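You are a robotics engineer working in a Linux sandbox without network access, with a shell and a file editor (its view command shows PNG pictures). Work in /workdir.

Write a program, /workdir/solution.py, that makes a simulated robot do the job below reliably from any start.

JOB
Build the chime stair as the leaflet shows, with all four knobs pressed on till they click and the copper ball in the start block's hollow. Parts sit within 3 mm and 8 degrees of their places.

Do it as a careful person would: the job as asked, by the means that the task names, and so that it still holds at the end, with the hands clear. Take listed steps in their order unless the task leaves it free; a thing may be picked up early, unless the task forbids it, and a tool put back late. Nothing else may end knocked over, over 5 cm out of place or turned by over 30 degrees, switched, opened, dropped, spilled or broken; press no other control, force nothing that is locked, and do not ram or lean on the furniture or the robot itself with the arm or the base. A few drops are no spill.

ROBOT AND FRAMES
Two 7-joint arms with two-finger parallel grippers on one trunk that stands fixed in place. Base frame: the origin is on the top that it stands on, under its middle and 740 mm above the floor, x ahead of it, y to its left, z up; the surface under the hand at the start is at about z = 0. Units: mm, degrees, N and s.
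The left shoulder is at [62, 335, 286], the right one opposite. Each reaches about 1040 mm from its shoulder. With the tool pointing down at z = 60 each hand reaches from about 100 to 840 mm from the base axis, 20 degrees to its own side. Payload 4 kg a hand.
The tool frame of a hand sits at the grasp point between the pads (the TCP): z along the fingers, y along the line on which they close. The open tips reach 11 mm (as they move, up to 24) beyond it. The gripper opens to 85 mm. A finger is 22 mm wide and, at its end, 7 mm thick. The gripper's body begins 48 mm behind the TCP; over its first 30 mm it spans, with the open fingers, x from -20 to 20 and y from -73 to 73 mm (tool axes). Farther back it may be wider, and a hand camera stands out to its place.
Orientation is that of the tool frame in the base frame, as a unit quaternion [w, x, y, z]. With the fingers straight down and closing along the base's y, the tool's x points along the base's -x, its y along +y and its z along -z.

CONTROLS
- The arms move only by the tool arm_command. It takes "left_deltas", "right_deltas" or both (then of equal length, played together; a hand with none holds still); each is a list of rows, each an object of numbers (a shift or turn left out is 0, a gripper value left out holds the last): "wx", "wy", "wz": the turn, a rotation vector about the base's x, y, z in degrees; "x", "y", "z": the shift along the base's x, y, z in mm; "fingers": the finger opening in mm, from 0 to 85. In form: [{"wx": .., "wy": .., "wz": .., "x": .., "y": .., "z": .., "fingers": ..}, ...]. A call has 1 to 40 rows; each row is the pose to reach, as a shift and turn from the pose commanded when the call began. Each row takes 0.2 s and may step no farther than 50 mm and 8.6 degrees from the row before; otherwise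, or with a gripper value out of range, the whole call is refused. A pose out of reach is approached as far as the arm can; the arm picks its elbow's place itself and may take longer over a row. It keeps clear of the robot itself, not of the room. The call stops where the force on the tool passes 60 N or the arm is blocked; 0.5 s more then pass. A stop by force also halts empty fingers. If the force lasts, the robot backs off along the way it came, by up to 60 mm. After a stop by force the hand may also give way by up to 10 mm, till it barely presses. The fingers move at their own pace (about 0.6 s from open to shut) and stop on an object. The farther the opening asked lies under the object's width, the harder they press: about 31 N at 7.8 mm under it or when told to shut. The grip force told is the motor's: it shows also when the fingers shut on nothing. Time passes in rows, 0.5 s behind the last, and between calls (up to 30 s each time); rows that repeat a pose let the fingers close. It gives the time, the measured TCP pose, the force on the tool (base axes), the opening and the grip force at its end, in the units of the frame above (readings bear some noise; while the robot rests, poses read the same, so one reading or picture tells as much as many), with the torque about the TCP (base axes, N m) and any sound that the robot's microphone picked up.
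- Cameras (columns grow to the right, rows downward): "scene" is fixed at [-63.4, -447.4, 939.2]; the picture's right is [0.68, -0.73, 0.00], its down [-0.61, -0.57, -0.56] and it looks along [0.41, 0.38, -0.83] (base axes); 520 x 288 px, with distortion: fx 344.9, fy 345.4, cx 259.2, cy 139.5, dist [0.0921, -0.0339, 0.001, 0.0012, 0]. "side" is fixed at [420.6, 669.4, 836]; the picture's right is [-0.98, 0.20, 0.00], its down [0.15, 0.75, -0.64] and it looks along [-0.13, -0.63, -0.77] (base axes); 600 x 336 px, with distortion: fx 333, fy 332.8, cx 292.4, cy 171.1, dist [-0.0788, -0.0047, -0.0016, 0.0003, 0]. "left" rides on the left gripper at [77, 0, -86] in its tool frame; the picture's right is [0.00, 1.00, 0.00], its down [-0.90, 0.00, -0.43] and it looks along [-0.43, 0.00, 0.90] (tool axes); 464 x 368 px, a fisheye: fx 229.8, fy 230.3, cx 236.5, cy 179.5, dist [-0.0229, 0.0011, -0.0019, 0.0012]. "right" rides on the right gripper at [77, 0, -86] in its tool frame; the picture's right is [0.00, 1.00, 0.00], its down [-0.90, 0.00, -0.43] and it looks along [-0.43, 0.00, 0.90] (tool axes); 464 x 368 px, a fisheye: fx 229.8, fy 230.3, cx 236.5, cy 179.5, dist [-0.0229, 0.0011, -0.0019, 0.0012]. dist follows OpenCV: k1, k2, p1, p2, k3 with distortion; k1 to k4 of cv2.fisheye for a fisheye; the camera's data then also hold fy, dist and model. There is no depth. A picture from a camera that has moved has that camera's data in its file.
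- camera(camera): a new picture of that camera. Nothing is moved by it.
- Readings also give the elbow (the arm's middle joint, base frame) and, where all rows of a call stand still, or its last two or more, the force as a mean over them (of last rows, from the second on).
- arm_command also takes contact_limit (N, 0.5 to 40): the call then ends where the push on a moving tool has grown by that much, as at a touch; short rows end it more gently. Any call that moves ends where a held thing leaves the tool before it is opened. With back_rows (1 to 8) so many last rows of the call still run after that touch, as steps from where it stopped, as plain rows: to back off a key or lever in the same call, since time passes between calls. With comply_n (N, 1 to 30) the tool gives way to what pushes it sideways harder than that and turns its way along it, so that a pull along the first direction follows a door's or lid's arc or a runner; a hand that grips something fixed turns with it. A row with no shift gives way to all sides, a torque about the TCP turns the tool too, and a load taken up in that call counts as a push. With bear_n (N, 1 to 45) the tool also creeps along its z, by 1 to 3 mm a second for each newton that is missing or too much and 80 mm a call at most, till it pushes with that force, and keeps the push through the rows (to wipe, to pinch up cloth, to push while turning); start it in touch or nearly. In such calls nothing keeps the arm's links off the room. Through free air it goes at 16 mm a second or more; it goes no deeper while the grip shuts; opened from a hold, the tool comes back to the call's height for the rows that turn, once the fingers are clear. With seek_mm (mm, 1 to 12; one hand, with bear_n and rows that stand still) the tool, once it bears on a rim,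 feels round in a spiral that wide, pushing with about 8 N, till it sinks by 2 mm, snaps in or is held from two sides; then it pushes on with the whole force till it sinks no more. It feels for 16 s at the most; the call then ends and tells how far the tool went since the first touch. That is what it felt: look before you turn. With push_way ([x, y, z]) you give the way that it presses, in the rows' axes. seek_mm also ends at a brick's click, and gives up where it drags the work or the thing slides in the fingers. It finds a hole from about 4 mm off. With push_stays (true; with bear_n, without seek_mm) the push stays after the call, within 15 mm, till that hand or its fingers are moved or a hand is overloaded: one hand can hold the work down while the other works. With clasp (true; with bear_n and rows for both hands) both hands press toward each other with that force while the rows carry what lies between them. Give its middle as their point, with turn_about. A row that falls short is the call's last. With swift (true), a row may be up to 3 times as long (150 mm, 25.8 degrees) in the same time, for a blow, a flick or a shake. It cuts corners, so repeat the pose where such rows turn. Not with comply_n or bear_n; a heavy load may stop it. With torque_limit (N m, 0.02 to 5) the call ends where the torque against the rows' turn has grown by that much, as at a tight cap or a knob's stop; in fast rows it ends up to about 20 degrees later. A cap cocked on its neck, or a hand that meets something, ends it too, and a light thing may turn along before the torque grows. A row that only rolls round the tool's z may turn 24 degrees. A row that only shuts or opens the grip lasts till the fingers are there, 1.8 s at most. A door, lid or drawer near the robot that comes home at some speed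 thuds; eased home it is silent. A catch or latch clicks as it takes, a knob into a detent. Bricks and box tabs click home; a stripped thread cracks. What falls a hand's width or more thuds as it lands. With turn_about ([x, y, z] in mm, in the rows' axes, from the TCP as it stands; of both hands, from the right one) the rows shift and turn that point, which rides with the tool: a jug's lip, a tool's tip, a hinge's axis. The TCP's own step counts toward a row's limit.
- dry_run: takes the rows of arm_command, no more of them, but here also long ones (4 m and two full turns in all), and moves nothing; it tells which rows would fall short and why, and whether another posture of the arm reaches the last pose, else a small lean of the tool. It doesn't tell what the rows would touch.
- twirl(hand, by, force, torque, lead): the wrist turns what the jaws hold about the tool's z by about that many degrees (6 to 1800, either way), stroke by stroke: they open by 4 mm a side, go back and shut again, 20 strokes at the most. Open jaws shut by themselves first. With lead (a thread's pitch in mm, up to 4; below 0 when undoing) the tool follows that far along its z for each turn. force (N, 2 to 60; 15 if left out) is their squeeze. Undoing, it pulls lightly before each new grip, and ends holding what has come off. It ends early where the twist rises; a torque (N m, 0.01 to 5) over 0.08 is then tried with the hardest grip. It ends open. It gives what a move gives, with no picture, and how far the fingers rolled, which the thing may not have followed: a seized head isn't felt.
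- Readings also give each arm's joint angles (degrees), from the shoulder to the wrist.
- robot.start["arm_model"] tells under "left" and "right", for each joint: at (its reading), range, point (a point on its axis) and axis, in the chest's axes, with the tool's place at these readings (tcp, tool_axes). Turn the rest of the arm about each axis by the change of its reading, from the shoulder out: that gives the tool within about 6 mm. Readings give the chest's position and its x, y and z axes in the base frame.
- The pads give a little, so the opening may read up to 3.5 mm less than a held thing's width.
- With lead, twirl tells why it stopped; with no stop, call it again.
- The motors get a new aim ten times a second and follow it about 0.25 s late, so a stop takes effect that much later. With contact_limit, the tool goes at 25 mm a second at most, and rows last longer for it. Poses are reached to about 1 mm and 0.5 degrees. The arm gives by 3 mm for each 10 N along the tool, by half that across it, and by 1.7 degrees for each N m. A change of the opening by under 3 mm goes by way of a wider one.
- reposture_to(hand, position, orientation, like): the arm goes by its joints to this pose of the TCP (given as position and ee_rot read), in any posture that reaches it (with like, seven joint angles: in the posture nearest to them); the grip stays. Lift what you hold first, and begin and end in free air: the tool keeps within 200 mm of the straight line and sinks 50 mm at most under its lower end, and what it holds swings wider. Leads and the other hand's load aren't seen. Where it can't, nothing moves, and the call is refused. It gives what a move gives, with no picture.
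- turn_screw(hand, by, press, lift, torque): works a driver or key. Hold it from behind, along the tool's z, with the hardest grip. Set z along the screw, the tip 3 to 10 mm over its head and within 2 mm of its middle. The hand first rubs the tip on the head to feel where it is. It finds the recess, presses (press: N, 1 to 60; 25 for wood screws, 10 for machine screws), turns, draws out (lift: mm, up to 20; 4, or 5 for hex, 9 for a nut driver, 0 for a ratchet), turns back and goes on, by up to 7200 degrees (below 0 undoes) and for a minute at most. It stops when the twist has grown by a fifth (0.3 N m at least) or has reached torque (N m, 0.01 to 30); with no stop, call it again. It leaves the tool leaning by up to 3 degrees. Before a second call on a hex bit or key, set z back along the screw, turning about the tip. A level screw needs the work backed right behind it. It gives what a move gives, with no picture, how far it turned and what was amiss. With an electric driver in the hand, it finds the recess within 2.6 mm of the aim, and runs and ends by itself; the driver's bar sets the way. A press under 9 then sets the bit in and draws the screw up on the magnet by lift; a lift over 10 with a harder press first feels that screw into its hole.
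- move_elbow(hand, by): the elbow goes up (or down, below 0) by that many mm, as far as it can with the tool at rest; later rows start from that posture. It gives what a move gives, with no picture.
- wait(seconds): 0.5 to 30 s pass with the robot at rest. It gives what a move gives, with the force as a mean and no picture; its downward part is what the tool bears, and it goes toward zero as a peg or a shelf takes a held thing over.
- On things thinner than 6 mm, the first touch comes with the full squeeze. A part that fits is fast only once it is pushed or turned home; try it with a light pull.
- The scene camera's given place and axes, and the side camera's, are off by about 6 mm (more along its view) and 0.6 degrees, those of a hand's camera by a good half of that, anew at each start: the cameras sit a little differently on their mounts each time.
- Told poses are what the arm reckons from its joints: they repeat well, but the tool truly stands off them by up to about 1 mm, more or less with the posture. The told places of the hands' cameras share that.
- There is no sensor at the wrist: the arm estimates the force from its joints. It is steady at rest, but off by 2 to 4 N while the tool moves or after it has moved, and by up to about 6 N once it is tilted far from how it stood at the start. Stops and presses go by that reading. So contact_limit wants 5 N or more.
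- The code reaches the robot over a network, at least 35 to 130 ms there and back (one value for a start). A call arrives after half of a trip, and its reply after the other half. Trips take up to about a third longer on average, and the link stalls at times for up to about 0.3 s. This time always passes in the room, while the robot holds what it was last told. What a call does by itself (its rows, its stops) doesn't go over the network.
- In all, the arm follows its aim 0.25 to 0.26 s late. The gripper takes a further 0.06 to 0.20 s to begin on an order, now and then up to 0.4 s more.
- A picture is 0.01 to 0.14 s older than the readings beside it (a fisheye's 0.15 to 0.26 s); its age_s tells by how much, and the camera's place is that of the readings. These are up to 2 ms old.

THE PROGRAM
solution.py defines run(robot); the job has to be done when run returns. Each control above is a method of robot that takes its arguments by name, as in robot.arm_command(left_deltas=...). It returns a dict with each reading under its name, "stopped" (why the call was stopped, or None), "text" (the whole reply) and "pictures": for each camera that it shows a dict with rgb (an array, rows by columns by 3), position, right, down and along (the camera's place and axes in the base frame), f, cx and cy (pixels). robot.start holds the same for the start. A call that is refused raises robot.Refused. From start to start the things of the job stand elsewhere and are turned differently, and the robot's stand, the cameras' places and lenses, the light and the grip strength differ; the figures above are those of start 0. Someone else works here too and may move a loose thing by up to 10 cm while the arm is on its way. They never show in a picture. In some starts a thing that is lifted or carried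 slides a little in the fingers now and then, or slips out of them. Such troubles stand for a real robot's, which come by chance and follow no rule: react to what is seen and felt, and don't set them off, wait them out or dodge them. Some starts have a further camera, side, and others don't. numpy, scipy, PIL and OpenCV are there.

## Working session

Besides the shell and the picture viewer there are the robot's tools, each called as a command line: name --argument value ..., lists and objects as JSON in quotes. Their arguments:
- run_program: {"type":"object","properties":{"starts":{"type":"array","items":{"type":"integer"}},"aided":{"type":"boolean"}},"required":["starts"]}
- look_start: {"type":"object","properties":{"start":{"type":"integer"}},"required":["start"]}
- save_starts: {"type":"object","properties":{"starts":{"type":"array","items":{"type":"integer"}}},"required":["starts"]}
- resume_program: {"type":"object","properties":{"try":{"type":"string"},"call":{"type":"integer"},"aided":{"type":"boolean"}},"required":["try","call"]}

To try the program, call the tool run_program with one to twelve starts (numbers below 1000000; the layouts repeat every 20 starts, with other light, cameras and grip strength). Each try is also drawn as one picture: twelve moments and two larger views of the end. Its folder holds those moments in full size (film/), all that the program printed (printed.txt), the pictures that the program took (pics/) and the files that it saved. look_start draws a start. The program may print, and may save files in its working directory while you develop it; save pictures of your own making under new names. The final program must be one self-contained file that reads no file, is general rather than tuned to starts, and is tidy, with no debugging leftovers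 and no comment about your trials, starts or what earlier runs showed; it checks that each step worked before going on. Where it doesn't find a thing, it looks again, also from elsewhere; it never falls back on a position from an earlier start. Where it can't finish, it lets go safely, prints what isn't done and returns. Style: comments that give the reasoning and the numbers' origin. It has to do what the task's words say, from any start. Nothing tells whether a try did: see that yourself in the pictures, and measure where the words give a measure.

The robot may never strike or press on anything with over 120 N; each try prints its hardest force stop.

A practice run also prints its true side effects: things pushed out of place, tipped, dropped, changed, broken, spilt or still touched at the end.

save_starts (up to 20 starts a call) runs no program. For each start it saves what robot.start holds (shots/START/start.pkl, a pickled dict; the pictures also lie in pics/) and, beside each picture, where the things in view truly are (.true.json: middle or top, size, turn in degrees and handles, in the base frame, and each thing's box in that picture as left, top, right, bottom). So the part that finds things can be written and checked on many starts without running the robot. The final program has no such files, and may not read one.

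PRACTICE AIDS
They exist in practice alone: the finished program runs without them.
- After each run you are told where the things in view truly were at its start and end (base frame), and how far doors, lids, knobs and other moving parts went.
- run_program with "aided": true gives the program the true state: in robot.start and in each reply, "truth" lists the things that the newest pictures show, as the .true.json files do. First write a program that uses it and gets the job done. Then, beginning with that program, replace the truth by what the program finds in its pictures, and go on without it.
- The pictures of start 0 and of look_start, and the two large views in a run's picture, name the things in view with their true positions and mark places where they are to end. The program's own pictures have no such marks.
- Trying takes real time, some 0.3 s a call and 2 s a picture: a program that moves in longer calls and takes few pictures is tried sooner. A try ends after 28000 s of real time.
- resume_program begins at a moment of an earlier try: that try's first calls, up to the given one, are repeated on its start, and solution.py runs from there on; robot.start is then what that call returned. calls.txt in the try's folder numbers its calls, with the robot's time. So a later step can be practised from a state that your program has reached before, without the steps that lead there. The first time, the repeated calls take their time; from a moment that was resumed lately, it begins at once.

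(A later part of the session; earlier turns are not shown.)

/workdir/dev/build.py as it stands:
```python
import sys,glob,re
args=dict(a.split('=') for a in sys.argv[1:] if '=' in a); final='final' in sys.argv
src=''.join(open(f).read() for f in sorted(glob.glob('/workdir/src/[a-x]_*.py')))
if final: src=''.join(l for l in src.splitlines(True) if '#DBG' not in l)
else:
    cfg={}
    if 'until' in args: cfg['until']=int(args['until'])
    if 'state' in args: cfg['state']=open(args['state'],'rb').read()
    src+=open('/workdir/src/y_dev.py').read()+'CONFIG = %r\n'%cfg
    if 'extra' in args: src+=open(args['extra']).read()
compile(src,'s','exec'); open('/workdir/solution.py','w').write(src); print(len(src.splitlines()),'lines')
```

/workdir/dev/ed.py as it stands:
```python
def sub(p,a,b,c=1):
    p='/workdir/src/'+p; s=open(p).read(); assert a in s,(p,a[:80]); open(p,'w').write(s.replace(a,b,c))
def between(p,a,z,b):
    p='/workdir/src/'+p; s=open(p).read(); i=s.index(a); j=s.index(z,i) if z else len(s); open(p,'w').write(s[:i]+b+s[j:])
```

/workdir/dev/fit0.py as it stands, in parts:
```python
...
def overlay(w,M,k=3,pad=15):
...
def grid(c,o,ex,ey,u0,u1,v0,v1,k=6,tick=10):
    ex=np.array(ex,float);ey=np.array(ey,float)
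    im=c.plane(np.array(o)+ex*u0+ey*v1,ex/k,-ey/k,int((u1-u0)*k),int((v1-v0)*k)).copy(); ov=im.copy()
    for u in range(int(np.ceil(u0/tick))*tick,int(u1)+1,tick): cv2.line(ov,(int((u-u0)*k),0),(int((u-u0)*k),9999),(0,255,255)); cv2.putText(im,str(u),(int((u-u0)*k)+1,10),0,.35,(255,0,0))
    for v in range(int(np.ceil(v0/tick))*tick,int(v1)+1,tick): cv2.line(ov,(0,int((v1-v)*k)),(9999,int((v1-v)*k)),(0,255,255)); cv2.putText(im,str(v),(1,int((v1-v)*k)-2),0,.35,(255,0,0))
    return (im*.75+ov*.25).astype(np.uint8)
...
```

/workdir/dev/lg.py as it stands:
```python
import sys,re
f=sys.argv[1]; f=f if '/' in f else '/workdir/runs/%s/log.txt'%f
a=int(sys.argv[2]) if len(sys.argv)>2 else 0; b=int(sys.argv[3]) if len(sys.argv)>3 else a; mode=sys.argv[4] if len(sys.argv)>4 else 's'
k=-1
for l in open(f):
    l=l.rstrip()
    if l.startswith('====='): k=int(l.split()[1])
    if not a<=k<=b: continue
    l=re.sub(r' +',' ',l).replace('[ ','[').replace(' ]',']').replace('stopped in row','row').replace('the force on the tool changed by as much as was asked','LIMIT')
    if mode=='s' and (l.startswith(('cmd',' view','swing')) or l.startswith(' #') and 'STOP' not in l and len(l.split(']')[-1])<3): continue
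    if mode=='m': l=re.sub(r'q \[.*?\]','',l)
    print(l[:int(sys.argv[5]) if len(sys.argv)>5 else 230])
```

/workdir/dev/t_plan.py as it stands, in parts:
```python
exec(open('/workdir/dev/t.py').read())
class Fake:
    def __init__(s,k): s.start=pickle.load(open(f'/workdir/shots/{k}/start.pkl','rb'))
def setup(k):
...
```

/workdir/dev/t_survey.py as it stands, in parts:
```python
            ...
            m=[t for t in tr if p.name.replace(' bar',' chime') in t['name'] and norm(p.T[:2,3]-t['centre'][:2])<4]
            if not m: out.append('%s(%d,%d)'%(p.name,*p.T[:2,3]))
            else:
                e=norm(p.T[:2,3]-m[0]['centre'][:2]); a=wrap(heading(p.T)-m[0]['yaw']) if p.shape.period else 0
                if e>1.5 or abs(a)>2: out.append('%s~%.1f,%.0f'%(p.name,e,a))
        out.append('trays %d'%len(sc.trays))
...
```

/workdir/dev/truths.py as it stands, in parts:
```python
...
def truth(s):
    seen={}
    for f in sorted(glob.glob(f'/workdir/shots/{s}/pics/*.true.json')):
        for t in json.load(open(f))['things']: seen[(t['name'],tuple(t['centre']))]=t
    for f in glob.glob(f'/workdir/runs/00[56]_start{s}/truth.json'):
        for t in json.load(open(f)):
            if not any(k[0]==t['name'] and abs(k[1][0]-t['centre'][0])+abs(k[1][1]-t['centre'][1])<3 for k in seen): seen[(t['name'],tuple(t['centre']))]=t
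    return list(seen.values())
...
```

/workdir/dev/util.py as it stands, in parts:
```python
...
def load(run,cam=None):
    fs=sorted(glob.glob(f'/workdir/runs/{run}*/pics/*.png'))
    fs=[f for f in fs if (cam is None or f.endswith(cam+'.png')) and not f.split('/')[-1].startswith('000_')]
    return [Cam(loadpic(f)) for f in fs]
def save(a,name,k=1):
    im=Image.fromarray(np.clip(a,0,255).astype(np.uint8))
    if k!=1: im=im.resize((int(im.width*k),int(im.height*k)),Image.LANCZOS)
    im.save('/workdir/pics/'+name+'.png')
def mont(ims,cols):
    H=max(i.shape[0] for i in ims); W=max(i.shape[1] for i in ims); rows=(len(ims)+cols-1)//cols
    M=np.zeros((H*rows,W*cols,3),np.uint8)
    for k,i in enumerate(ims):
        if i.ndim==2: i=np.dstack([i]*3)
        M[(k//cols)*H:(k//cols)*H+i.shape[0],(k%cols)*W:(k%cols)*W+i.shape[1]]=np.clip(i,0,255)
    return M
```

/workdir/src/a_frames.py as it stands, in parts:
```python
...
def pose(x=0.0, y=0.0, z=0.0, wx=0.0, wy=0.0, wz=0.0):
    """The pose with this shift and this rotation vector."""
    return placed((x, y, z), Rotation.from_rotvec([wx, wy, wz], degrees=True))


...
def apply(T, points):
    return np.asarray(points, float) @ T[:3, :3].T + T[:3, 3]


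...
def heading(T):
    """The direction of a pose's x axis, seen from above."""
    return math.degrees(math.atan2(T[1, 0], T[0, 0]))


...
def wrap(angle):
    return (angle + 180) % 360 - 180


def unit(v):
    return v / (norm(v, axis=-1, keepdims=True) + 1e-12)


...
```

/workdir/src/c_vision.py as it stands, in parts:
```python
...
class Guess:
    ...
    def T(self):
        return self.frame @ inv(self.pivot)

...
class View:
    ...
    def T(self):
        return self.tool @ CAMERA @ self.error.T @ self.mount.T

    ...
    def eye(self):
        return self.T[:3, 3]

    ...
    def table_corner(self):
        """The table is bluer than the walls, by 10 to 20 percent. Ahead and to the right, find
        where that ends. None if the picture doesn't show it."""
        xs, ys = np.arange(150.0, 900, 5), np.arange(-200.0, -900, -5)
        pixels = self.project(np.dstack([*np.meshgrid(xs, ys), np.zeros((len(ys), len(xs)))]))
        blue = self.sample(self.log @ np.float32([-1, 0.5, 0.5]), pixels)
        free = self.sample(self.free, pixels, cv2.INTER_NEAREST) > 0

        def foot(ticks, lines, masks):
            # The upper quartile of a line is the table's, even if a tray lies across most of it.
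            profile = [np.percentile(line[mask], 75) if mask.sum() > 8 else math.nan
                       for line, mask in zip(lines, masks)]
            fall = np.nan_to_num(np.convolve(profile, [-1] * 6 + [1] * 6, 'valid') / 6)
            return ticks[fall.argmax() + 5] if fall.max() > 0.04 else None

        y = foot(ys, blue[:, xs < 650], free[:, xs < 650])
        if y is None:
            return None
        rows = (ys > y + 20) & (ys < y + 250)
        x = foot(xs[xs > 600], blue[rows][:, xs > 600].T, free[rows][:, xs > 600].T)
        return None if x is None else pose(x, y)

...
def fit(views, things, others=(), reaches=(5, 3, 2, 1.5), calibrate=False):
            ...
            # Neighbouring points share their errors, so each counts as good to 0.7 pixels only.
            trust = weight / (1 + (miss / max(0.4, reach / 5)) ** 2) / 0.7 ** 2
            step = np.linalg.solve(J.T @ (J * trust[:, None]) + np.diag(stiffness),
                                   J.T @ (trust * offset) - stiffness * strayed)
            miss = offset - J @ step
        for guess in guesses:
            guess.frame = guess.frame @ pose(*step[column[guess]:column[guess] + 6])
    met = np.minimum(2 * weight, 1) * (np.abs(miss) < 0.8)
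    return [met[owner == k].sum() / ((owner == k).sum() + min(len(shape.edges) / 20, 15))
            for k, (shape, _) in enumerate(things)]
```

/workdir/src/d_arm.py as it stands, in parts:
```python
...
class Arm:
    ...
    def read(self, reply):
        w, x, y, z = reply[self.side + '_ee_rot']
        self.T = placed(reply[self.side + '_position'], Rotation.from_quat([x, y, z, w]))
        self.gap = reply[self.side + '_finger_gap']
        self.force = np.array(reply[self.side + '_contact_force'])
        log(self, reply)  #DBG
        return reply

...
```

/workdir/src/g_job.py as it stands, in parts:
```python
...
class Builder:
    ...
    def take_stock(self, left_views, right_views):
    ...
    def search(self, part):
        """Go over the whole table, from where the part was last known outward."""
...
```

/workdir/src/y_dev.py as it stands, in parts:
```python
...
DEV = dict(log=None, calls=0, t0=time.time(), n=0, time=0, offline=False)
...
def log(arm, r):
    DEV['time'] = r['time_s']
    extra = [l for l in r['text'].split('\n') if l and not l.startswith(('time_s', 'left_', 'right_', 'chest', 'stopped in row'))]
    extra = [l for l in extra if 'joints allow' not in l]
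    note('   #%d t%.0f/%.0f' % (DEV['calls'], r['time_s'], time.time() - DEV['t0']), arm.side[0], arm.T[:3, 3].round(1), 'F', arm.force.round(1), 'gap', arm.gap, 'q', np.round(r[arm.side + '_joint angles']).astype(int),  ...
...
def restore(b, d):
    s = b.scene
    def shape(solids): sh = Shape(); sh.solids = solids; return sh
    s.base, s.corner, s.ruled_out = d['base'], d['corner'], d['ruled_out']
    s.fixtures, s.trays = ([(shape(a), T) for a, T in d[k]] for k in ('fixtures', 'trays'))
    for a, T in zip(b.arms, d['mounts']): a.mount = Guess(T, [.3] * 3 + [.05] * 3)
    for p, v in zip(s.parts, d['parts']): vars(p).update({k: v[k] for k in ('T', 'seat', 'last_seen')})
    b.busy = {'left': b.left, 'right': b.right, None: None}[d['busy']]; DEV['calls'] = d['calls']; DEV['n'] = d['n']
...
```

```bash
cd /workdir; python3 - <<'E'
exec(open('/workdir/dev/ed.py').read())
sub('c_vision.py',"            return ticks[fall.argmax() + 5] if fall.max() > 0.04 else None\n","            steps = np.flatnonzero(fall > 0.02)         # the last one is the wall's\n            return ticks[steps[-1] + 2] if len(steps) else None\n")
sub('c_vision.py',"by 10 to 20 percent","by 4 to 10 percent")
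exec(open('/workdir/dev/t.py').read())
print([(k,*views(SURVEY[k])[2].table_corner()[:2,3].astype(int).tolist()) for k in sorted(SURVEY)])
E
cat > /tmp/t.py <<'E'
exec(open('/workdir/dev/t.py').read())
class Fake:
    def __init__(s,k): s.start=pickle.load(open(f'/workdir/shots/{k}/start.pkl','rb'))
import cProfile,pstats
for k in [int(a) for a in sys.argv[1:]]:
    run='007_start%d'%k; b=Builder(Fake(k)); st=pickle.load(open(f'/workdir/runs/{run}/state_00.pkl','rb')); restore(b,st); sc=b.scene; sc.trays=[]; sc.fixtures=sc.fixtures[:2]
    for p in sc.parts: p.T=None
    V=[rv(run,n) for n in range(1,11)]
    for v in V: v.mount=(b.left if v.side=='left' else b.right).mount
    DEV['log']=open('/tmp/l%d'%k,'w'); pr=cProfile.Profile(); pr.enable()
    b.take_stock([V[0],*V[3:7]],[V[1],V[2],*V[7:10]]); pr.disable(); tr=truth(k); out=[]
    for p in sc.parts:
        if p.T is None: out.append(p.name+'?'); continue
        m=[t for t in tr if p.name.replace(' bar',' chime') in t['name'] and norm(p.T[:2,3]-t['centre'][:2])<4]
        if not m: out.append('%s(%d,%d)'%(p.name,*p.T[:2,3]))
        else:
            e=norm(p.T[:2,3]-m[0]['centre'][:2]); a=wrap(heading(p.T)-m[0]['yaw']) if p.shape.period else 0
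            if e>1.5 or abs(a)>2: out.append('%s~%.1f,%.0f'%(p.name,e,a))
    print(k,*out)
if k==0: pstats.Stats(pr).sort_stats('cumtime').print_stats(14)
E
(python3 /tmp/t.py 4 8 > /tmp/o1 2>&1 &); python3 /tmp/t.py 10 0 | cut -c1-150; sleep 5; cat /tmp/o1; grep -A1 -E 'ball|orange' /tmp/l0 /tmp/l4 /tmp/l8 /tmp/l10 | grep find | cut -c1-220
```

```text
[(1, 735, -630), (2, 735, -630), (3, 730, -630), (4, 740, -735), (5, 685, -685), (7, 730, -680), (8, 680, -580), (9, 735, -535), (10, 730, -435), (13, 725, -630), (16, 730, -525), (17, 740, -735), (18, 685, -585), (19, 725, -735)]
10 green bar~2.0,-1 orange bar~1.7,-0 end box~2.6,-0 ball(348,506) knob(299,-332)
0 knob(579,-314) knob(264,-385)
         25280037 function calls in 71.642 seconds

   Ordered by: cumulative time
   List reduced from 254 to 14 due to restriction <14>

   ncalls  tottime  percall  cumtime  percall filename:lineno(function)
        1    0.000    0.000   71.642   71.642 /workdir/src/g_job.py:153(take_stock)
       13    0.099    0.008   71.150    5.473 /workdir/src/f_scene.py:74(find)
       12    0.001    0.000   70.375    5.865 /workdir/src/f_scene.py:92(spot)
       59   33.511    0.568   40.973    0.694 /workdir/src/c_vision.py:144(sweep)
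      219    0.020    0.000   30.028    0.137 /workdir/src/f_scene.py:61(refit)
      529    1.237    0.002   29.893    0.057 /workdir/src/c_vision.py:197(fit)
    15616    2.185    0.000   19.627    0.001 /workdir/src/c_vision.py:107(find_edges)
   119011    2.755    0.000   11.649    0.000 /workdir/src/c_vision.py:48(project)
   590532    4.846    0.000    7.045    0.000 /workdir/src/c_vision.py:160(answer)
   203515    0.905    0.000    6.221    0.000 /workdir/src/c_vision.py:40(T)
   423096    0.819    0.000    5.545    0.000 /workdir/src/c_vision.py:15(T)
    27992    1.517    0.000    4.746    0.000 /workdir/src/b_shapes.py:364(hide)
   349982    3.573    0.000    3.573    0.000 {method 'reduce' of 'numpy.ufunc' objects}


4 ball(274,194)
8 fence~1.9,-1 fence~2.0,-0 knob~1.9,0 knob~1.8,0
/tmp/l0-find [((0.88), [290.6, 424.9, 13.9], 89.3), ((0.67), [274.4, 425.1, 13.9], 89.6), ((0.51), [412.3, 287.1, 12.9], -2.0)] next [(0.46)]
/tmp/l0-find [((0.97), [388.8, -242.3, 4.2], 0.0), ((0.72), [271.1, 168.7, 4.1], 0.0), ((0.71), [405.3, -124.6, -0.0], -0.0), ((0.7), [357.8, 274.7, 4.2], 0.0), ((0.61), [312.7, 166.2, 4.0], 0.0)] next [(0.28)]
/tmp/l4-find [((0.82), [266.9, 347.1, 14.0], 96.9), ((0.66), [253.0, 345.5, 14.3], 96.9)] next [(0.11)]
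/tmp/l4-find [((0.86), [275.0, 194.5, 4.1], 0.0), ((0.74), [306.7, -246.6, 0.3], -0.0), ((0.72), [291.1, 198.1, 3.9], -0.0), ((0.62), [236.8, 96.7, 4.0], -0.0), ((0.61), [288.0, 91.6, 4.3], 0.0), ((0.52), [213.8, 193.7, 
/tmp/l8-find [((0.82), [227.8, 488.6, 13.9], 94.3), ((0.65), [215.0, 487.7, 13.8], 94.5)] next [(0.41)]
/tmp/l8-find [((0.84), [111.1, -187.7, -0.1], 0.1), ((0.8), [308.0, 344.4, 4.1], 0.0), ((0.59), [257.4, 233.5, 4.2], 0.0), ((0.53), [235.3, 231.5, 4.4], 0.0)] next [(0.47)]
/tmp/l10-find [((0.79), [261.4, 645.7, 13.0], 97.5)] next [(0.39)]
/tmp/l10-find [((0.87), [348.1, 506.4, 4.1], 0.0), ((0.76), [212.0, 101.0, 0.1], 0.1), ((0.76), [234.8, 389.8, 4.0], 0.0), ((0.65), [344.5, 399.1, 4.1], -0.0), ((0.6), [287.1, 389.8, 4.1], 0.0), ((0.55), [304.7, 391.5, 4
```

```bash
cd /workdir; python3 - <<'E'
exec(open('/workdir/dev/ed.py').read())
sub('c_vision.py',"min(len(shape.edges) / 20, 15))","np.clip(len(shape.edges) / 20, 8, 15))")
E
(timeout 280 python3 dev/t_plan.py 1 3 > /tmp/o1 2>&1 &) ; timeout 280 python3 dev/t_plan.py 6 9; sleep 3; cat /tmp/o1; python3 dev/build.py
```

```text
6 10s green bar l4 lean15 | yellow bar r7 | orange bar l10 lean15 | ball l5 lean15(5.0, 0, 0) | knob r2 lean15(7.5, 0, -15)D(225,-133)
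9 15s purple bar l4 lean15 | green bar l4 lean15 | yellow bar r7 | orange bar l7 | red bar l4 lean15 | knob r2 lean15(7.5, 0, -15)D(375,-8) 9s
1 19s purple bar l4 lean15 | green bar l4 lean15 | yellow bar r7 | orange bar l10 lean15 | red bar l4 lean15 | end box l4 lean25D(475,-83) | knob r2 lean15(7.5, 0, -15)D(450,-58) 4s
1579 lines
```

run_program --starts '[1,3,6,9]'

```text
start 1: the program ran to its end; ended at 919 s after 469 calls; force stops 0; side effects: none; picture: runs/008_start1/film.png
truly, at the start (base frame, mm): chime stair base middle [326.0, -7.0, 11.0], turned -91.0 degrees; stepped stringer middle [411.0, 315.0, 42.0], turned -92.0 degrees; stepped stringer middle [465.0, 314.0, 42.0], turned -92.0 degrees; start block middle [332.0, -405.0, 57.0], turned 12.0 degrees; end box middle [163.0, -326.0, 25.0], turned 138.0 degrees; red chime bar middle [288.0, 294.0, 16.0], turned -92.0 degrees; orange chime bar middle [292.0, 443.0, 16.0], turned -92.0 degrees; yellow chime bar middle [286.0, 194.0, 16.0], turned -92.0 degrees; green chime bar middle [291.0, 393.0, 16.0], turned -92.0 degrees; blue chime bar middle [287.0, 244.0, 16.0], turned -92.0 degrees; purple chime bar middle [290.0, 343.0, 16.0], turned -92.0 degrees; copper ball middle [339.0, -190.0, 10.0], turned -85.0 degrees; sloping fence middle [427.0, -310.0, 46.0], turned -90.0 degrees; sloping fence middle [481.0, -310.0, 46.0], turned -90.0 degrees; push-on knob middle [523.0, -274.0, 7.0], turned 166.0 degrees; push-on knob middle [430.0, -10.0, 7.0], turned 165.0 degrees
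truly, at the end (base frame, mm): chime stair base middle [327.0, -7.0, 11.0], turned -91.0 degrees; stepped stringer middle [291.0, -7.0, 54.0], turned -86.0 degrees; stepped stringer middle [362.0, -8.0, 54.0], turned -96.0 degrees; start block middle [329.0, 99.0, 69.0], turned -91.0 degrees; end box middle [325.0, -114.0, 41.0], turned -91.0 degrees; red chime bar middle [328.0, 61.0, 85.0], turned -91.0 degrees; orange chime bar middle [328.0, 34.0, 77.0], turned -91.0 degrees; yellow chime bar middle [327.0, 7.0, 69.0], turned -91.0 degrees; green chime bar middle [327.0, -21.0, 61.0], turned -91.0 degrees; blue chime bar middle [327.0, -48.0, 53.0], turned -91.0 degrees; purple chime bar middle [326.0, -74.0, 45.0], turned -91.0 degrees; copper ball middle [339.0, -190.0, 10.0], turned -85.0 degrees; sloping fence middle [427.0, -310.0, 46.0], turned -90.0 degrees; sloping fence middle [481.0, -310.0, 46.0], turned -90.0 degrees; push-on knob middle [523.0, -274.0, 7.0], turned 166.0 degrees; push-on knob middle [430.0, -10.0, 7.0], turned 165.0 degrees
TROUBLE end box the stair is not where it was ; TROUBLE end box it is not where it was ; TROUBLE end box it is not where it was ; END 919.1 1401.0918500423431

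start 3: the program ran to its end; ended at 1046 s after 471 calls; force stops 0; side effects: none; picture: runs/008_start3/film.png
truly, at the start (base frame, mm): chime stair base middle [238.0, 30.0, 11.0], turned 178.0 degrees; stepped stringer middle [401.0, 309.0, 42.0], turned -85.0 degrees; stepped stringer middle [455.0, 314.0, 42.0], turned -85.0 degrees; start block middle [460.0, -18.0, 53.0], turned -97.0 degrees; end box middle [274.0, -496.0, 25.0], turned -130.0 degrees; red chime bar middle [282.0, 274.0, 16.0], turned -85.0 degrees; orange chime bar middle [269.0, 424.0, 16.0], turned -85.0 degrees; yellow chime bar middle [290.0, 174.0, 16.0], turned -85.0 degrees; green chime bar middle [273.0, 374.0, 16.0], turned -85.0 degrees; blue chime bar middle [286.0, 224.0, 16.0], turned -85.0 degrees; purple chime bar middle [278.0, 324.0, 16.0], turned -85.0 degrees; copper ball middle [340.0, -378.0, 10.0], turned -80.0 degrees; sloping fence middle [427.0, -310.0, 46.0], turned -90.0 degrees; sloping fence middle [481.0, -310.0, 46.0], turned -90.0 degrees; push-on knob middle [421.0, 82.0, 7.0], turned -6.0 degrees; push-on knob middle [175.0, -360.0, 7.0], turned 82.0 degrees
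truly, at the end (base frame, mm): chime stair base middle [238.0, 30.0, 11.0], turned 178.0 degrees; stepped stringer middle [240.0, 66.0, 54.0], turned -178.0 degrees; stepped stringer middle [237.0, -5.0, 54.0], turned 173.0 degrees; start block middle [344.0, 26.0, 69.0], turned 177.0 degrees; end box middle [131.0, 30.0, 47.0], turned 171.0 degrees; red chime bar middle [307.0, 28.0, 85.0], turned 178.0 degrees; orange chime bar middle [280.0, 28.0, 77.0], turned 178.0 degrees; yellow chime bar middle [253.0, 29.0, 69.0], turned 178.0 degrees; green chime bar middle [225.0, 31.0, 61.0], turned 178.0 degrees; blue chime bar middle [198.0, 33.0, 53.0], turned 178.0 degrees; purple chime bar middle [172.0, 33.0, 45.0], turned 178.0 degrees; copper ball middle [340.0, -378.0, 10.0], turned -80.0 degrees; sloping fence middle [427.0, -310.0, 46.0], turned -90.0 degrees; sloping fence middle [481.0, -310.0, 46.0], turned -90.0 degrees; push-on knob middle [421.0, 82.0, 7.0], turned -6.0 degrees; push-on knob middle [175.0, -360.0, 7.0], turned 82.0 degrees
TROUBLE end box the stair is not where it was ; TROUBLE end box it is not where it was ; TROUBLE end box it is not where it was ; TROUBLE end box it is not where it was ; END 1045.7 1503.1203286647797

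start 6: the program ran to its end; ended at 972 s after 508 calls; force stops 0; side effects: none; picture: runs/008_start6/film.png
truly, at the start (base frame, mm): chime stair base middle [349.0, -55.0, 11.0], turned -86.0 degrees; stepped stringer middle [363.0, 282.0, 42.0], turned -88.0 degrees; stepped stringer middle [417.0, 283.0, 42.0], turned -88.0 degrees; start block middle [142.0, 42.0, 53.0], turned -109.0 degrees; end box middle [536.0, -329.0, 25.0], turned -62.0 degrees; red chime bar middle [241.0, 254.0, 16.0], turned -88.0 degrees; orange chime bar middle [237.0, 404.0, 16.0], turned -88.0 degrees; yellow chime bar middle [244.0, 154.0, 16.0], turned -88.0 degrees; green chime bar middle [239.0, 354.0, 16.0], turned -88.0 degrees; blue chime bar middle [243.0, 204.0, 16.0], turned -88.0 degrees; purple chime bar middle [240.0, 304.0, 16.0], turned -88.0 degrees; copper ball middle [195.0, -349.0, 10.0], turned -84.0 degrees; sloping fence middle [377.0, -360.0, 46.0], turned -90.0 degrees; sloping fence middle [431.0, -360.0, 46.0], turned -90.0 degrees; push-on knob middle [226.0, -494.0, 11.0], turned -22.0 degrees; push-on knob middle [342.0, -295.0, 11.0], turned 16.0 degrees
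truly, at the end (base frame, mm): chime stair base middle [347.0, -57.0, 11.0], turned -87.0 degrees; stepped stringer middle [312.0, -59.0, 54.0], turned -82.0 degrees; stepped stringer middle [383.0, -55.0, 54.0], turned -92.0 degrees; start block middle [342.0, 49.0, 69.0], turned -87.0 degrees; end box middle [353.0, -163.0, 41.0], turned -86.0 degrees; red chime bar middle [345.0, 10.0, 85.0], turned -87.0 degrees; orange chime bar middle [346.0, -16.0, 77.0], turned -87.0 degrees; yellow chime bar middle [347.0, -43.0, 69.0], turned -86.0 degrees; green chime bar middle [349.0, -70.0, 61.0], turned -86.0 degrees; blue chime bar middle [350.0, -97.0, 53.0], turned -87.0 degrees; purple chime bar middle [352.0, -125.0, 45.0], turned -86.0 degrees; copper ball middle [195.0, -349.0, 10.0], turned -84.0 degrees; sloping fence middle [377.0, -360.0, 46.0], turned -90.0 degrees; sloping fence middle [431.0, -360.0, 46.0], turned -90.0 degrees; push-on knob middle [226.0, -494.0, 11.0], turned -22.0 degrees; push-on knob middle [342.0, -295.0, 11.0], turned 16.0 degrees
TROUBLE ball it is not where it was ; TROUBLE ball it was not found ; TROUBLE ball it was not found ; TROUBLE ball it was not found ; END 971.6 1465.7705466747284

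start 9: the program ran to its end; ended at 1056 s after 533 calls; force stops 0; side effects: none; picture: runs/008_start9/film.png
truly, at the start (base frame, mm): chime stair base middle [228.0, 101.0, 11.0], turned 150.0 degrees; stepped stringer middle [421.0, 403.0, 42.0], turned -90.0 degrees; stepped stringer middle [475.0, 403.0, 42.0], turned -90.0 degrees; start block middle [283.0, -233.0, 57.0], turned 107.0 degrees; end box middle [468.0, -17.0, 25.0], turned -112.0 degrees; red chime bar middle [299.0, 378.0, 16.0], turned -90.0 degrees; orange chime bar middle [298.0, 528.0, 16.0], turned -90.0 degrees; yellow chime bar middle [299.0, 278.0, 16.0], turned -90.0 degrees; green chime bar middle [298.0, 478.0, 16.0], turned -90.0 degrees; blue chime bar middle [299.0, 328.0, 16.0], turned -90.0 degrees; purple chime bar middle [299.0, 428.0, 16.0], turned -90.0 degrees; copper ball middle [183.0, -77.0, 6.0], turned -5.0 degrees; sloping fence middle [427.0, -210.0, 46.0], turned -90.0 degrees; sloping fence middle [481.0, -210.0, 46.0], turned -90.0 degrees; push-on knob middle [385.0, -198.0, 11.0], turned -60.0 degrees; push-on knob middle [480.0, 149.0, 7.0], turned -48.0 degrees
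truly, at the end (base frame, mm): chime stair base middle [228.0, 101.0, 11.0], turned 150.0 degrees; stepped stringer middle [246.0, 132.0, 54.0], turned 155.0 degrees; stepped stringer middle [211.0, 71.0, 54.0], turned 145.0 degrees; start block middle [320.0, 48.0, 69.0], turned 150.0 degrees; end box middle [136.0, 155.0, 41.0], turned 150.0 degrees; red chime bar middle [287.0, 66.0, 85.0], turned 150.0 degrees; orange chime bar middle [263.0, 80.0, 77.0], turned 150.0 degrees; yellow chime bar middle [240.0, 94.0, 69.0], turned 150.0 degrees; green chime bar middle [217.0, 108.0, 61.0], turned 150.0 degrees; blue chime bar middle [193.0, 123.0, 53.0], turned 150.0 degrees; purple chime bar middle [170.0, 134.0, 45.0], turned 150.0 degrees; copper ball middle [183.0, -77.0, 6.0], turned -5.0 degrees; sloping fence middle [427.0, -210.0, 46.0], turned -90.0 degrees; sloping fence middle [481.0, -210.0, 46.0], turned -90.0 degrees; push-on knob middle [385.0, -198.0, 11.0], turned -60.0 degrees; push-on knob middle [480.0, 149.0, 7.0], turned -48.0 degrees
TROUBLE orange bar it is not where it was ; TROUBLE orange bar the fingers met something ; TROUBLE ball it is not where it was ; TROUBLE ball it was not found ; TROUBLE ball it was not found ; TROUBLE ball it was not found ; END 1055.8 1420.0596685409546
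```

```bash
cd /workdir; cat > dev/brief.py <<'E'
import sys,re
def n(s): return [float(x) for x in s.split()]
for run in sys.argv[1:]:
    out=''
    for l in open(f'/workdir/runs/{run}/log.txt'):
        B=[x for x in re.findall(r'\[([-\d. e]+)\]',l)]; w=l.split()
        if l.startswith('====='): out+='\n'+w[1]+' '+w[2][:6]
        elif l.startswith('plan'): out+=' '+('L' if ' left ' in l else 'R')+('' if l.strip().endswith('None') else '(detour)')
        elif l.startswith('sight'): out+=' s'+re.search(r' (\d\.\d+|0) ',l)[1][1:]
        elif l.startswith('line_up'):
            ld=n(B[1]); out+=' u%s/%s'%(w[1][1:],w[2][1:])+('<SLID %.1f,%.1f,%.1f r%.1f>'%(*ld[:3],ld[4]) if max(abs(x) for x in ld[:3])>1.3 or abs(ld[4])>1.5 else '')
        elif l.startswith('descended'): o=n(B[0]); out+=' D%.1f'%o[2]
        elif l.startswith(('sought','pressed')): o=n(B[0]); out+=' %s%.1f'%(w[0][:4].upper(),o[2])
        elif l.startswith('felt'): out+=' F%.1f'%n(B[0])[2]
        elif l.startswith('inspect'): out+=' i'+re.search(r' (\d\.\d+|0) ',l)[1][1:]+'z%.0f'%n(B[0])[2]
        elif l.startswith('TROUBLE'): out+=' !'+l[8:].strip()[-34:]+'!'
        elif 'left the tool' in l: out+=' <LEFT TOOL>'
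        if re.search('click|thud|crack',l): out+=' <'+re.search('click|thud|crack',l)[0]+'>'
    print(run,re.sub(r'( i\S+) i\S+',r'\1',out))
E
python3 dev/brief.py 008_start1 008_start3 008_start6 008_start9
```

```text
008_start1 
0 string L s.83 s.86 u.92/.57 u.93/.82 D0.1 i.78z0
1 string L s.83 s.85 u.85/.58 u.84/.8 D-0.1 i.77z0
2 purple L s.83 s.86 u.78/.79 u.75/.8 D5.3 i.86z-1 F-0.4
3 blue R s.88 s.82 u.74/.75 u.73/.75 D5.9 i.86z-1 F-0.0
4 green L s.83 s.87 u.66/.76 u.66/.81 D6.0 i.86z-1 F-0.5
5 yellow R s.89 s.88 u.72/.81 u.78/.81 D-0.3 i.87z-0 F-0.3
6 orange L s.84 s.88 u.72/.72 u.77/.81 D-0.2 i.88z-0 F-0.5
7 red L s.85 s.83 u.77/.63 u.77/.68 D9.0 u.77/.65 D6.3 i.85z-0 F-0.4
8 start R s.7 s.76 u.7/.45 u.7/.5 D1.4 u.69/.53 D1.7 SOUG2.1 u.71/.53 D7.6 SOUG1.5 u.7/.55 D1.8 SOUG2.8 i.42z2
9 end L(detour) s.81 s.66 R s.72 s.74 u.57/.69 u.56/.64 D1.4 u.52/.57 D6.8 SOUG1.3 u.49/.63 ! box the stair is not where it was! <thud> L s.18 !end box it not where it was! R s.2 !end box it not where it was!
008_start3 
0 string L s.85 s.85 u.91/.72 u.92/.8 D0.3 i.81z0
1 string L s.84 s.82 u.77/.75 u.83/.82 D-0.1 i.81z0
2 purple L s.82 s.87 u.77/.8 u.76/.83 D6.5 i.86z-2 F-0.6
3 blue R s.88 s.84 u.69/.76 u.65/.78 D6.0 i.86z-1 F-0.2
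4 green L s.83 s.87 u.69/.82 u.71/.84 D5.9 i.83z-2 F-0.7
5 yellow L s.89 s.86 u.68/.82 u.69/.82 D-0.7 i.87z-0 F-0.5
6 orange L s.87 s.85 u.72/.71 u.76/.78 D-0.5 i.88z-1 F-0.4
7 red R s.9 s.89 u.8/.72 u.78/.78 D5.9 i.85z1 F-0.2
8 start R s.73 s.72 u.74/.67 u.71/.71 D2.1 u.58/.67 D1.7 SOUG1.8 u.62/.68 D1.9 SOUG1.9 u.6/.67 D2.0 SOUG1.3 i.68z1
9 end R s.78 s.75 u.55/.61 u.48/.6 ! box the stair is not where it was! <thud> R s.07 !end box it not where it was! R(detour) s.26 !end box it not where it was! L s.22 !end box it not where it was!
008_start6 
0 string L s.86 s.89 u.93/.53<SLID 0.4,0.2,3.8 r-0.4> u.93/.74 D0.0 i.78z0
1 string L s.85 s.86 u.86/.58 u.86/.78 D-0.2 i.78z0
2 purple R s.83 s.82 u.78/.68 u.73/.78 D6.8 i.85z-1 F0.2
3 blue R s.88 s.85 u.75/.72 u.72/.72 D5.8 i.84z-1 F-0.0
4 green L s.83 s.85 u.71/.73 u.7/.79 D5.5 i.86z-1 F-0.0
5 yellow R s.89 s.87 u.67/.82 u.69/.82 D-1.1 i.87z-0 F0.2
6 orange L s.86 s.85 u.72/.68 u.8/.82 D-0.5 i.88z-1 F-0.3
7 red R s.9 s.88 u.84/.76 u.78/.78 D5.6 i.88z-0 F0.3
8 start R s.69 s.67 u.74/.58 u.68/.64 D1.5 u.76/.64 D5.2 SOUG0.8 i.72z1
9 end R s.7 s.68 u.82/.54 u.81/.6 D1.8 u.81/.63 D1.5 SOUG1.3 u.66/.68 D1.5 SOUG1.4 u.72/.68 i.65z-0
10 ball R s.62 s.31 !ball it not where it was! !ball it was not found! !ball it was not found! !ball it was not found!
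008_start9 
0 string L s.82 s.82 u.94/.36 u.92/.64 D0.6 i.71z-0
1 string L s.8 s.81 u.73/.48 u.74/.67 D0.1 i.71z0
2 purple L s.83 s.88 u.71/.77 u.69/.77 D5.8 i.84z-1
3 blue R s.88 s.83 u.63/.78 u.6/.79 D5.3 i.86z-1 F-0.8
4 green L s.89 s.85 u.61/.66 u.58/.79 D6.0 i.86z-1 F-0.3
5 yellow R s.89 s.88 u.65/.78<SLID -2.2,0.3,0.2 r-0.9> u.65/.82 D6.0 i.87z-1 F-0.6
6 orange L s.15 !orange bar it not where it was! L s.89 s.89 !ange bar the fingers met something! L s.89 s.87 u.75/.65 u.8/.82 D6.3 i.88z-1 F-0.3
7 red L s.88 s.89 u.78/.64 u.82/.74<SLID -0.8,-0.1,1.4 r-0.7> D5.8 i.82z-1 F-0.5
8 start R s.68 s.7 u.68/.73 u.62/.66 D0.5 i.63z1
9 end R s.77 s.78 u.54/.69 u.5/.67 D-0.1 i.7z0
10 ball L s.59 s.31 !ball it not where it was! !ball it was not found! !ball it was not found! !ball it was not found!
```

```bash
cd /workdir; python3 dev/lg.py 008_start6 8 8 m 200 | tail -32; for r in 6 9 3; do grep -B1 -E '^(line_up|sight|inspect)' runs/008_start$r/log.txt | grep -A1 view | awk '/view/{n=$2;next} /^[a-z]/{printf "%s:%s%s ", n, substr($1,1,1), substr($2,1,3)}' | tr ' ' '\n' | tail -18 | tr '\n' ' '; echo; done
```

```text
aligned [-0.03 0.16 7.32 0.35 0.09 0.15]
cmd 9 [-0. -0. -9.32 0. 0. 0.] None {'contact_limit': 7}
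 #316 t575/935 r [342.7 51.9 92.] F [1. -0.5 0.3] gap 49.9  STOP row 9 (right hand): LIMIT; the
descended [0.28 0.03 1.52 0.18 -0.07 0.15]
 #317 t576/937 r [342.7 51.9 92.] F [1.4 -0.4 0.9] gap 49.9 
 view 55
line_up 0.76 0.64 work [-0.2 -0.15 -0.13 0. -0.03 0.07] load [0.01 0. -0.08 0.01 -0.02 -0.01] off [0.42 0.4 1.21 0.24 -0.05 0.05]
cmd 2 [-0.1 0.35 6.79 0.03 0.25 -0.05] None {}
 #319 t578/939 r [342.9 52.4 99.] F [0.3 -1.7 1.8] gap 49.9 
cmd 2 [-0.51 -0.12 -0.17 0. 0. 0.] None {}
 #320 t578/940 r [342.8 52.3 98.9] F [0.1 -1.9 1.5] gap 49.9 
cmd 2 [-0.43 -0.04 -0.09 0. 0. 0.] None {}
 #321 t580/942 r [341.4 51.7 98.2] F [0.4 -1.5 0.2] gap 49.9 
cmd 2 [0.69 0.44 0.47 0. 0. 0.] None {}
 #322 t580/943 r [342. 52.7 97.9] F [0.3 -2.4 0.3] gap 49.9 
cmd 2 [0.21 -0.36 0.71 0. 0. 0.] None {}
 #323 t582/945 r [342.9 52.5 99.] F [0.5 -1.8 0.5] gap 49.9 
aligned [-0.2 0.66 8.21 0.26 -0.02 0.09]
cmd 10 [-0. -0. -10.21 0. 0. 0.] None {'contact_limit': 7}
 #324 t583/947 r [343. 51.9 96.] F [1.7 -1.6 0.9] gap 49.9  STOP row 7 (right hand): LIMIT; the
descended [0.5 0.61 5.21 0.17 -0.1 0.09]
cmd 2 [0. 0. 0. 0. 0. 0.] None {'bear_n': 12, 'seek_mm': 3, 'push_way': [0, 0, -1]}
 #325 t601/983 r [342.6 51.4 91.6] F [-5.1 -0.1 8.] gap 49.9  the right tool went since the first touch: [-0.4, -0.4, -0.1]
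sought [0.33 0.39 0.82 0.35 0.38 1.71]
cmd 2 [0. 0. 0. 0. 0. 0.] 60 {}
 #326 t602/986 r [345.1 49.8 88.7] F [0.2 -0.9 0.4] gap 60.1 
cmd 6 [0. 0. 55. 0. 0. 0.] None {}
 #327 t604/987 r [344.7 50.1 143.4] F [-0.6 -0.5 2.4] gap 60.1 
 #328 t605/988 r [344.7 50. 143.2] F [-0.7 -0.7 2.9] gap 60.1 
 view 56
inspect start block 0.72 [0.25 -0.03 1.21 0.3 -0.07 0.42] work [-0.13 0.57 0.11 -0.13 -0.05 0.12]
inspect start block 0.69 [0.67 -0.27 0.11 0.07 0.01 0.24] work [-0.13 0.57 0.11 -0.13 -0.05 0.12]
49:l0.7 50:ired 51:ssta 52:ssta 53:l0.7 54:l0.6 55:l0.7 56:ista 57:send 58:send 59:l0.8 60:l0.8 61:l0.8 62:l0.6 63:l0.7 64:iend 65:sbal 66:sbal 
49:iora 50:sred 51:sred 52:l0.7 53:l0.8 54:ired 55:ssta 56:ssta 57:l0.6 58:l0.6 59:ista 60:send 61:send 62:l0.5 63:l0.5 64:iend 65:sbal 66:sbal 
48:l0.8 49:l0.7 50:ired 51:ssta 52:ssta 53:l0.7 54:l0.7 55:l0.5 56:l0.6 57:l0.6 58:ista 59:send 60:send 61:l0.5 62:l0.4 73:send 78:send 86:send 
```

```bash
cd /workdir; python3 - <<'E'
exec(open('/workdir/dev/t.py').read())
ims=[]
for run,n in (('008_start3',54),('008_start3',62),('008_start9',64),('008_start6',66)):
    v=rv(run,n); P,O=rshown(run,n); im=overlay(v,P,k=1.7,others=O,crop=False); ims.append(im[:560,20:770])
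save(mont(ims,2))
E
```

```text
(no output)
```

View /workdir/pics/a.png

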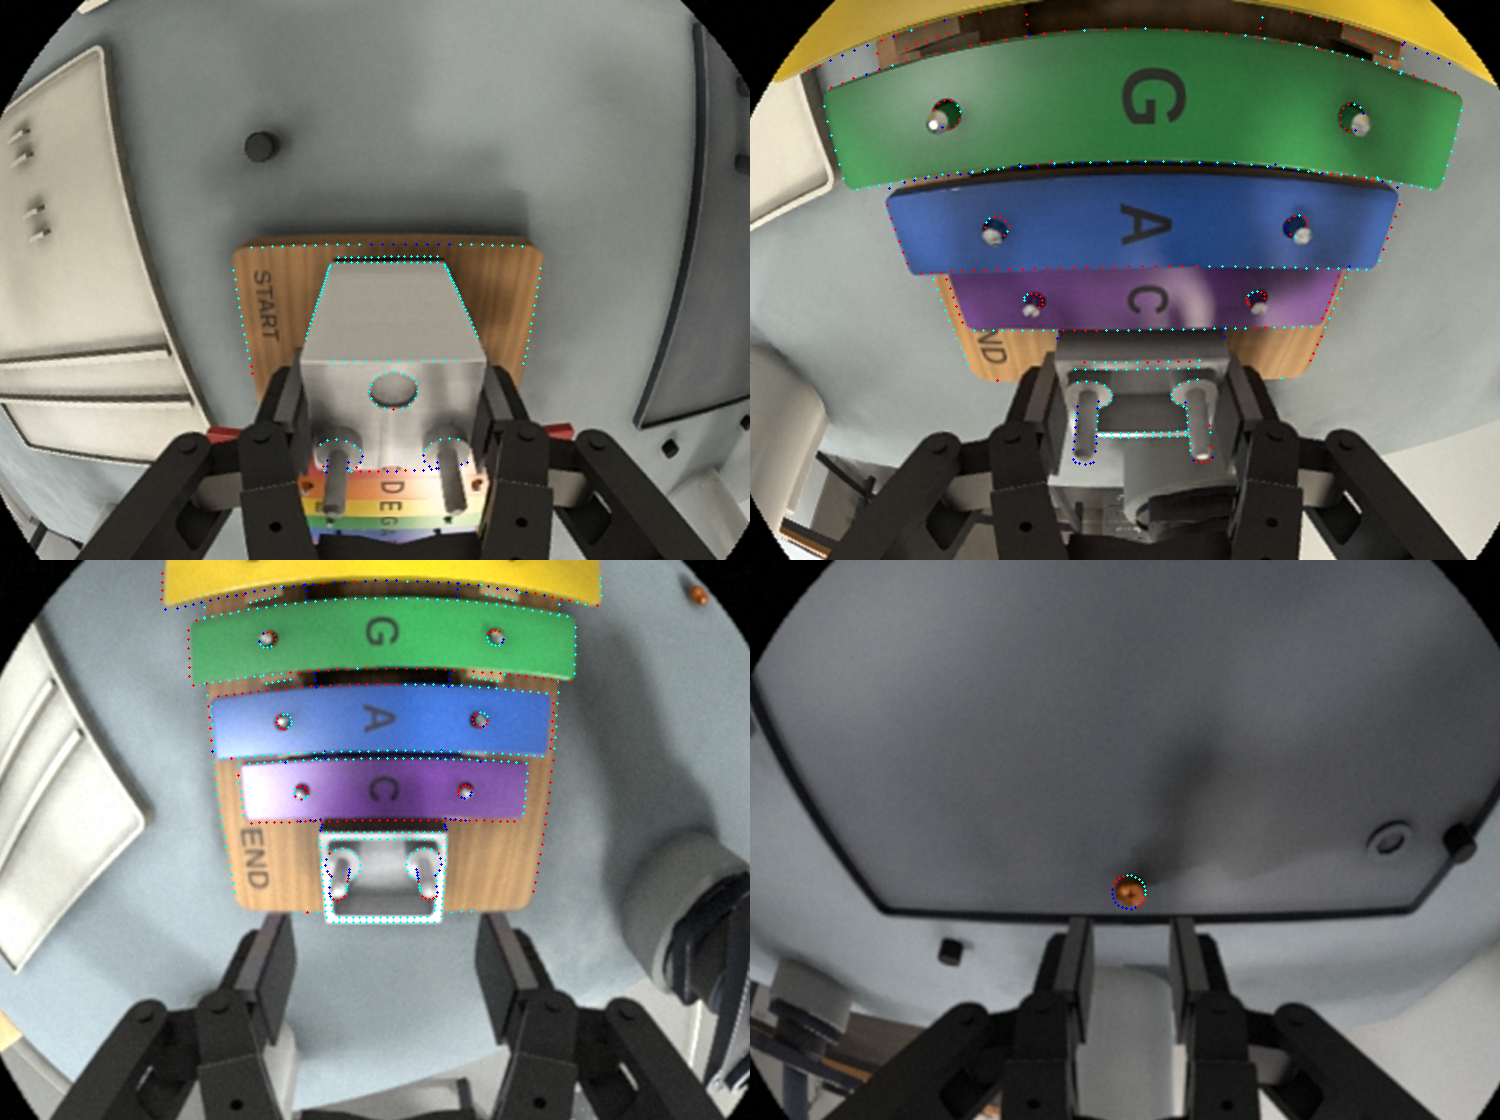

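```bash
cd /workdir; python3 - <<'E'
exec(open('/workdir/dev/t.py').read())
print([ (t['name'],t.get('size'),t['centre'],t['foot_top_z']) for k in (0,4) for t in truth(k) if 'ball' in t['name'] or 'knob' in t['name']])
ims=[]
for run,n in (('008_start3',54),('008_start6',54),('008_start9',58)):
    v=rv(run,n); P,O=rshown(run,n); T=P[-1][1]@pose(-12,0,78); print(apply(inv(T),v.eye)); im=grid(v,T,-12,12,-12,12,k=16,tick=2).astype(float); ims.append((im-im.min())/(np.percentile(im,97)-im.min())*255)
for run,n in (('008_start6',66),('008_start9',66),('008_start9',65)):
    v=rv(run,n); P,O=rshown(run,n); c=P[-1][1][:3,3]+6.5*Z; s=unit(v.eye-c); a=unit(np.cross(s,Z)); T=np.eye(4); T[:3,:3]=np.array([a,np.cross(s,a),s]).T; T[:3,3]=c; ims.append(grid(v,T,-12,12,-12,12,k=16,tick=2))
save(mont(ims,3))
E
```

```text
[('copper ball', [13.0, 13.0, 13.0], [389.0, -242.0, 10.0], [4.0, 17.0]), ('push-on knob', [15.0, 15.0, 13.0], [134.0, -411.0, 7.0], [0.0, 13.0]), ('push-on knob', [15.0, 15.0, 13.0], [465.0, 58.0, 7.0], [0.0, 13.0]), ('copper ball', [13.0, 13.0, 13.0], [307.0, -246.0, 6.0], [-1.0, 14.0]), ('push-on knob', [15.0, 15.0, 13.0], [322.0, -433.0, 11.0], [4.0, 17.0]), ('push-on knob', [15.0, 15.0, 13.0], [629.0, -420.0, 7.0], [0.0, 13.0]), ('push-on knob', [15.0, 15.0, 13.0], [618.0, -384.0, 7.0], [0.0, 13.0]), ('push-on knob', [15.0, 15.0, 13.0], [179.0, -277.0, 7.0], [0.0, 13.0])]
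[-66.41  -3.65  84.91]
[-67.17   0.52  80.74]
[85.19  1.24 80.81]
```

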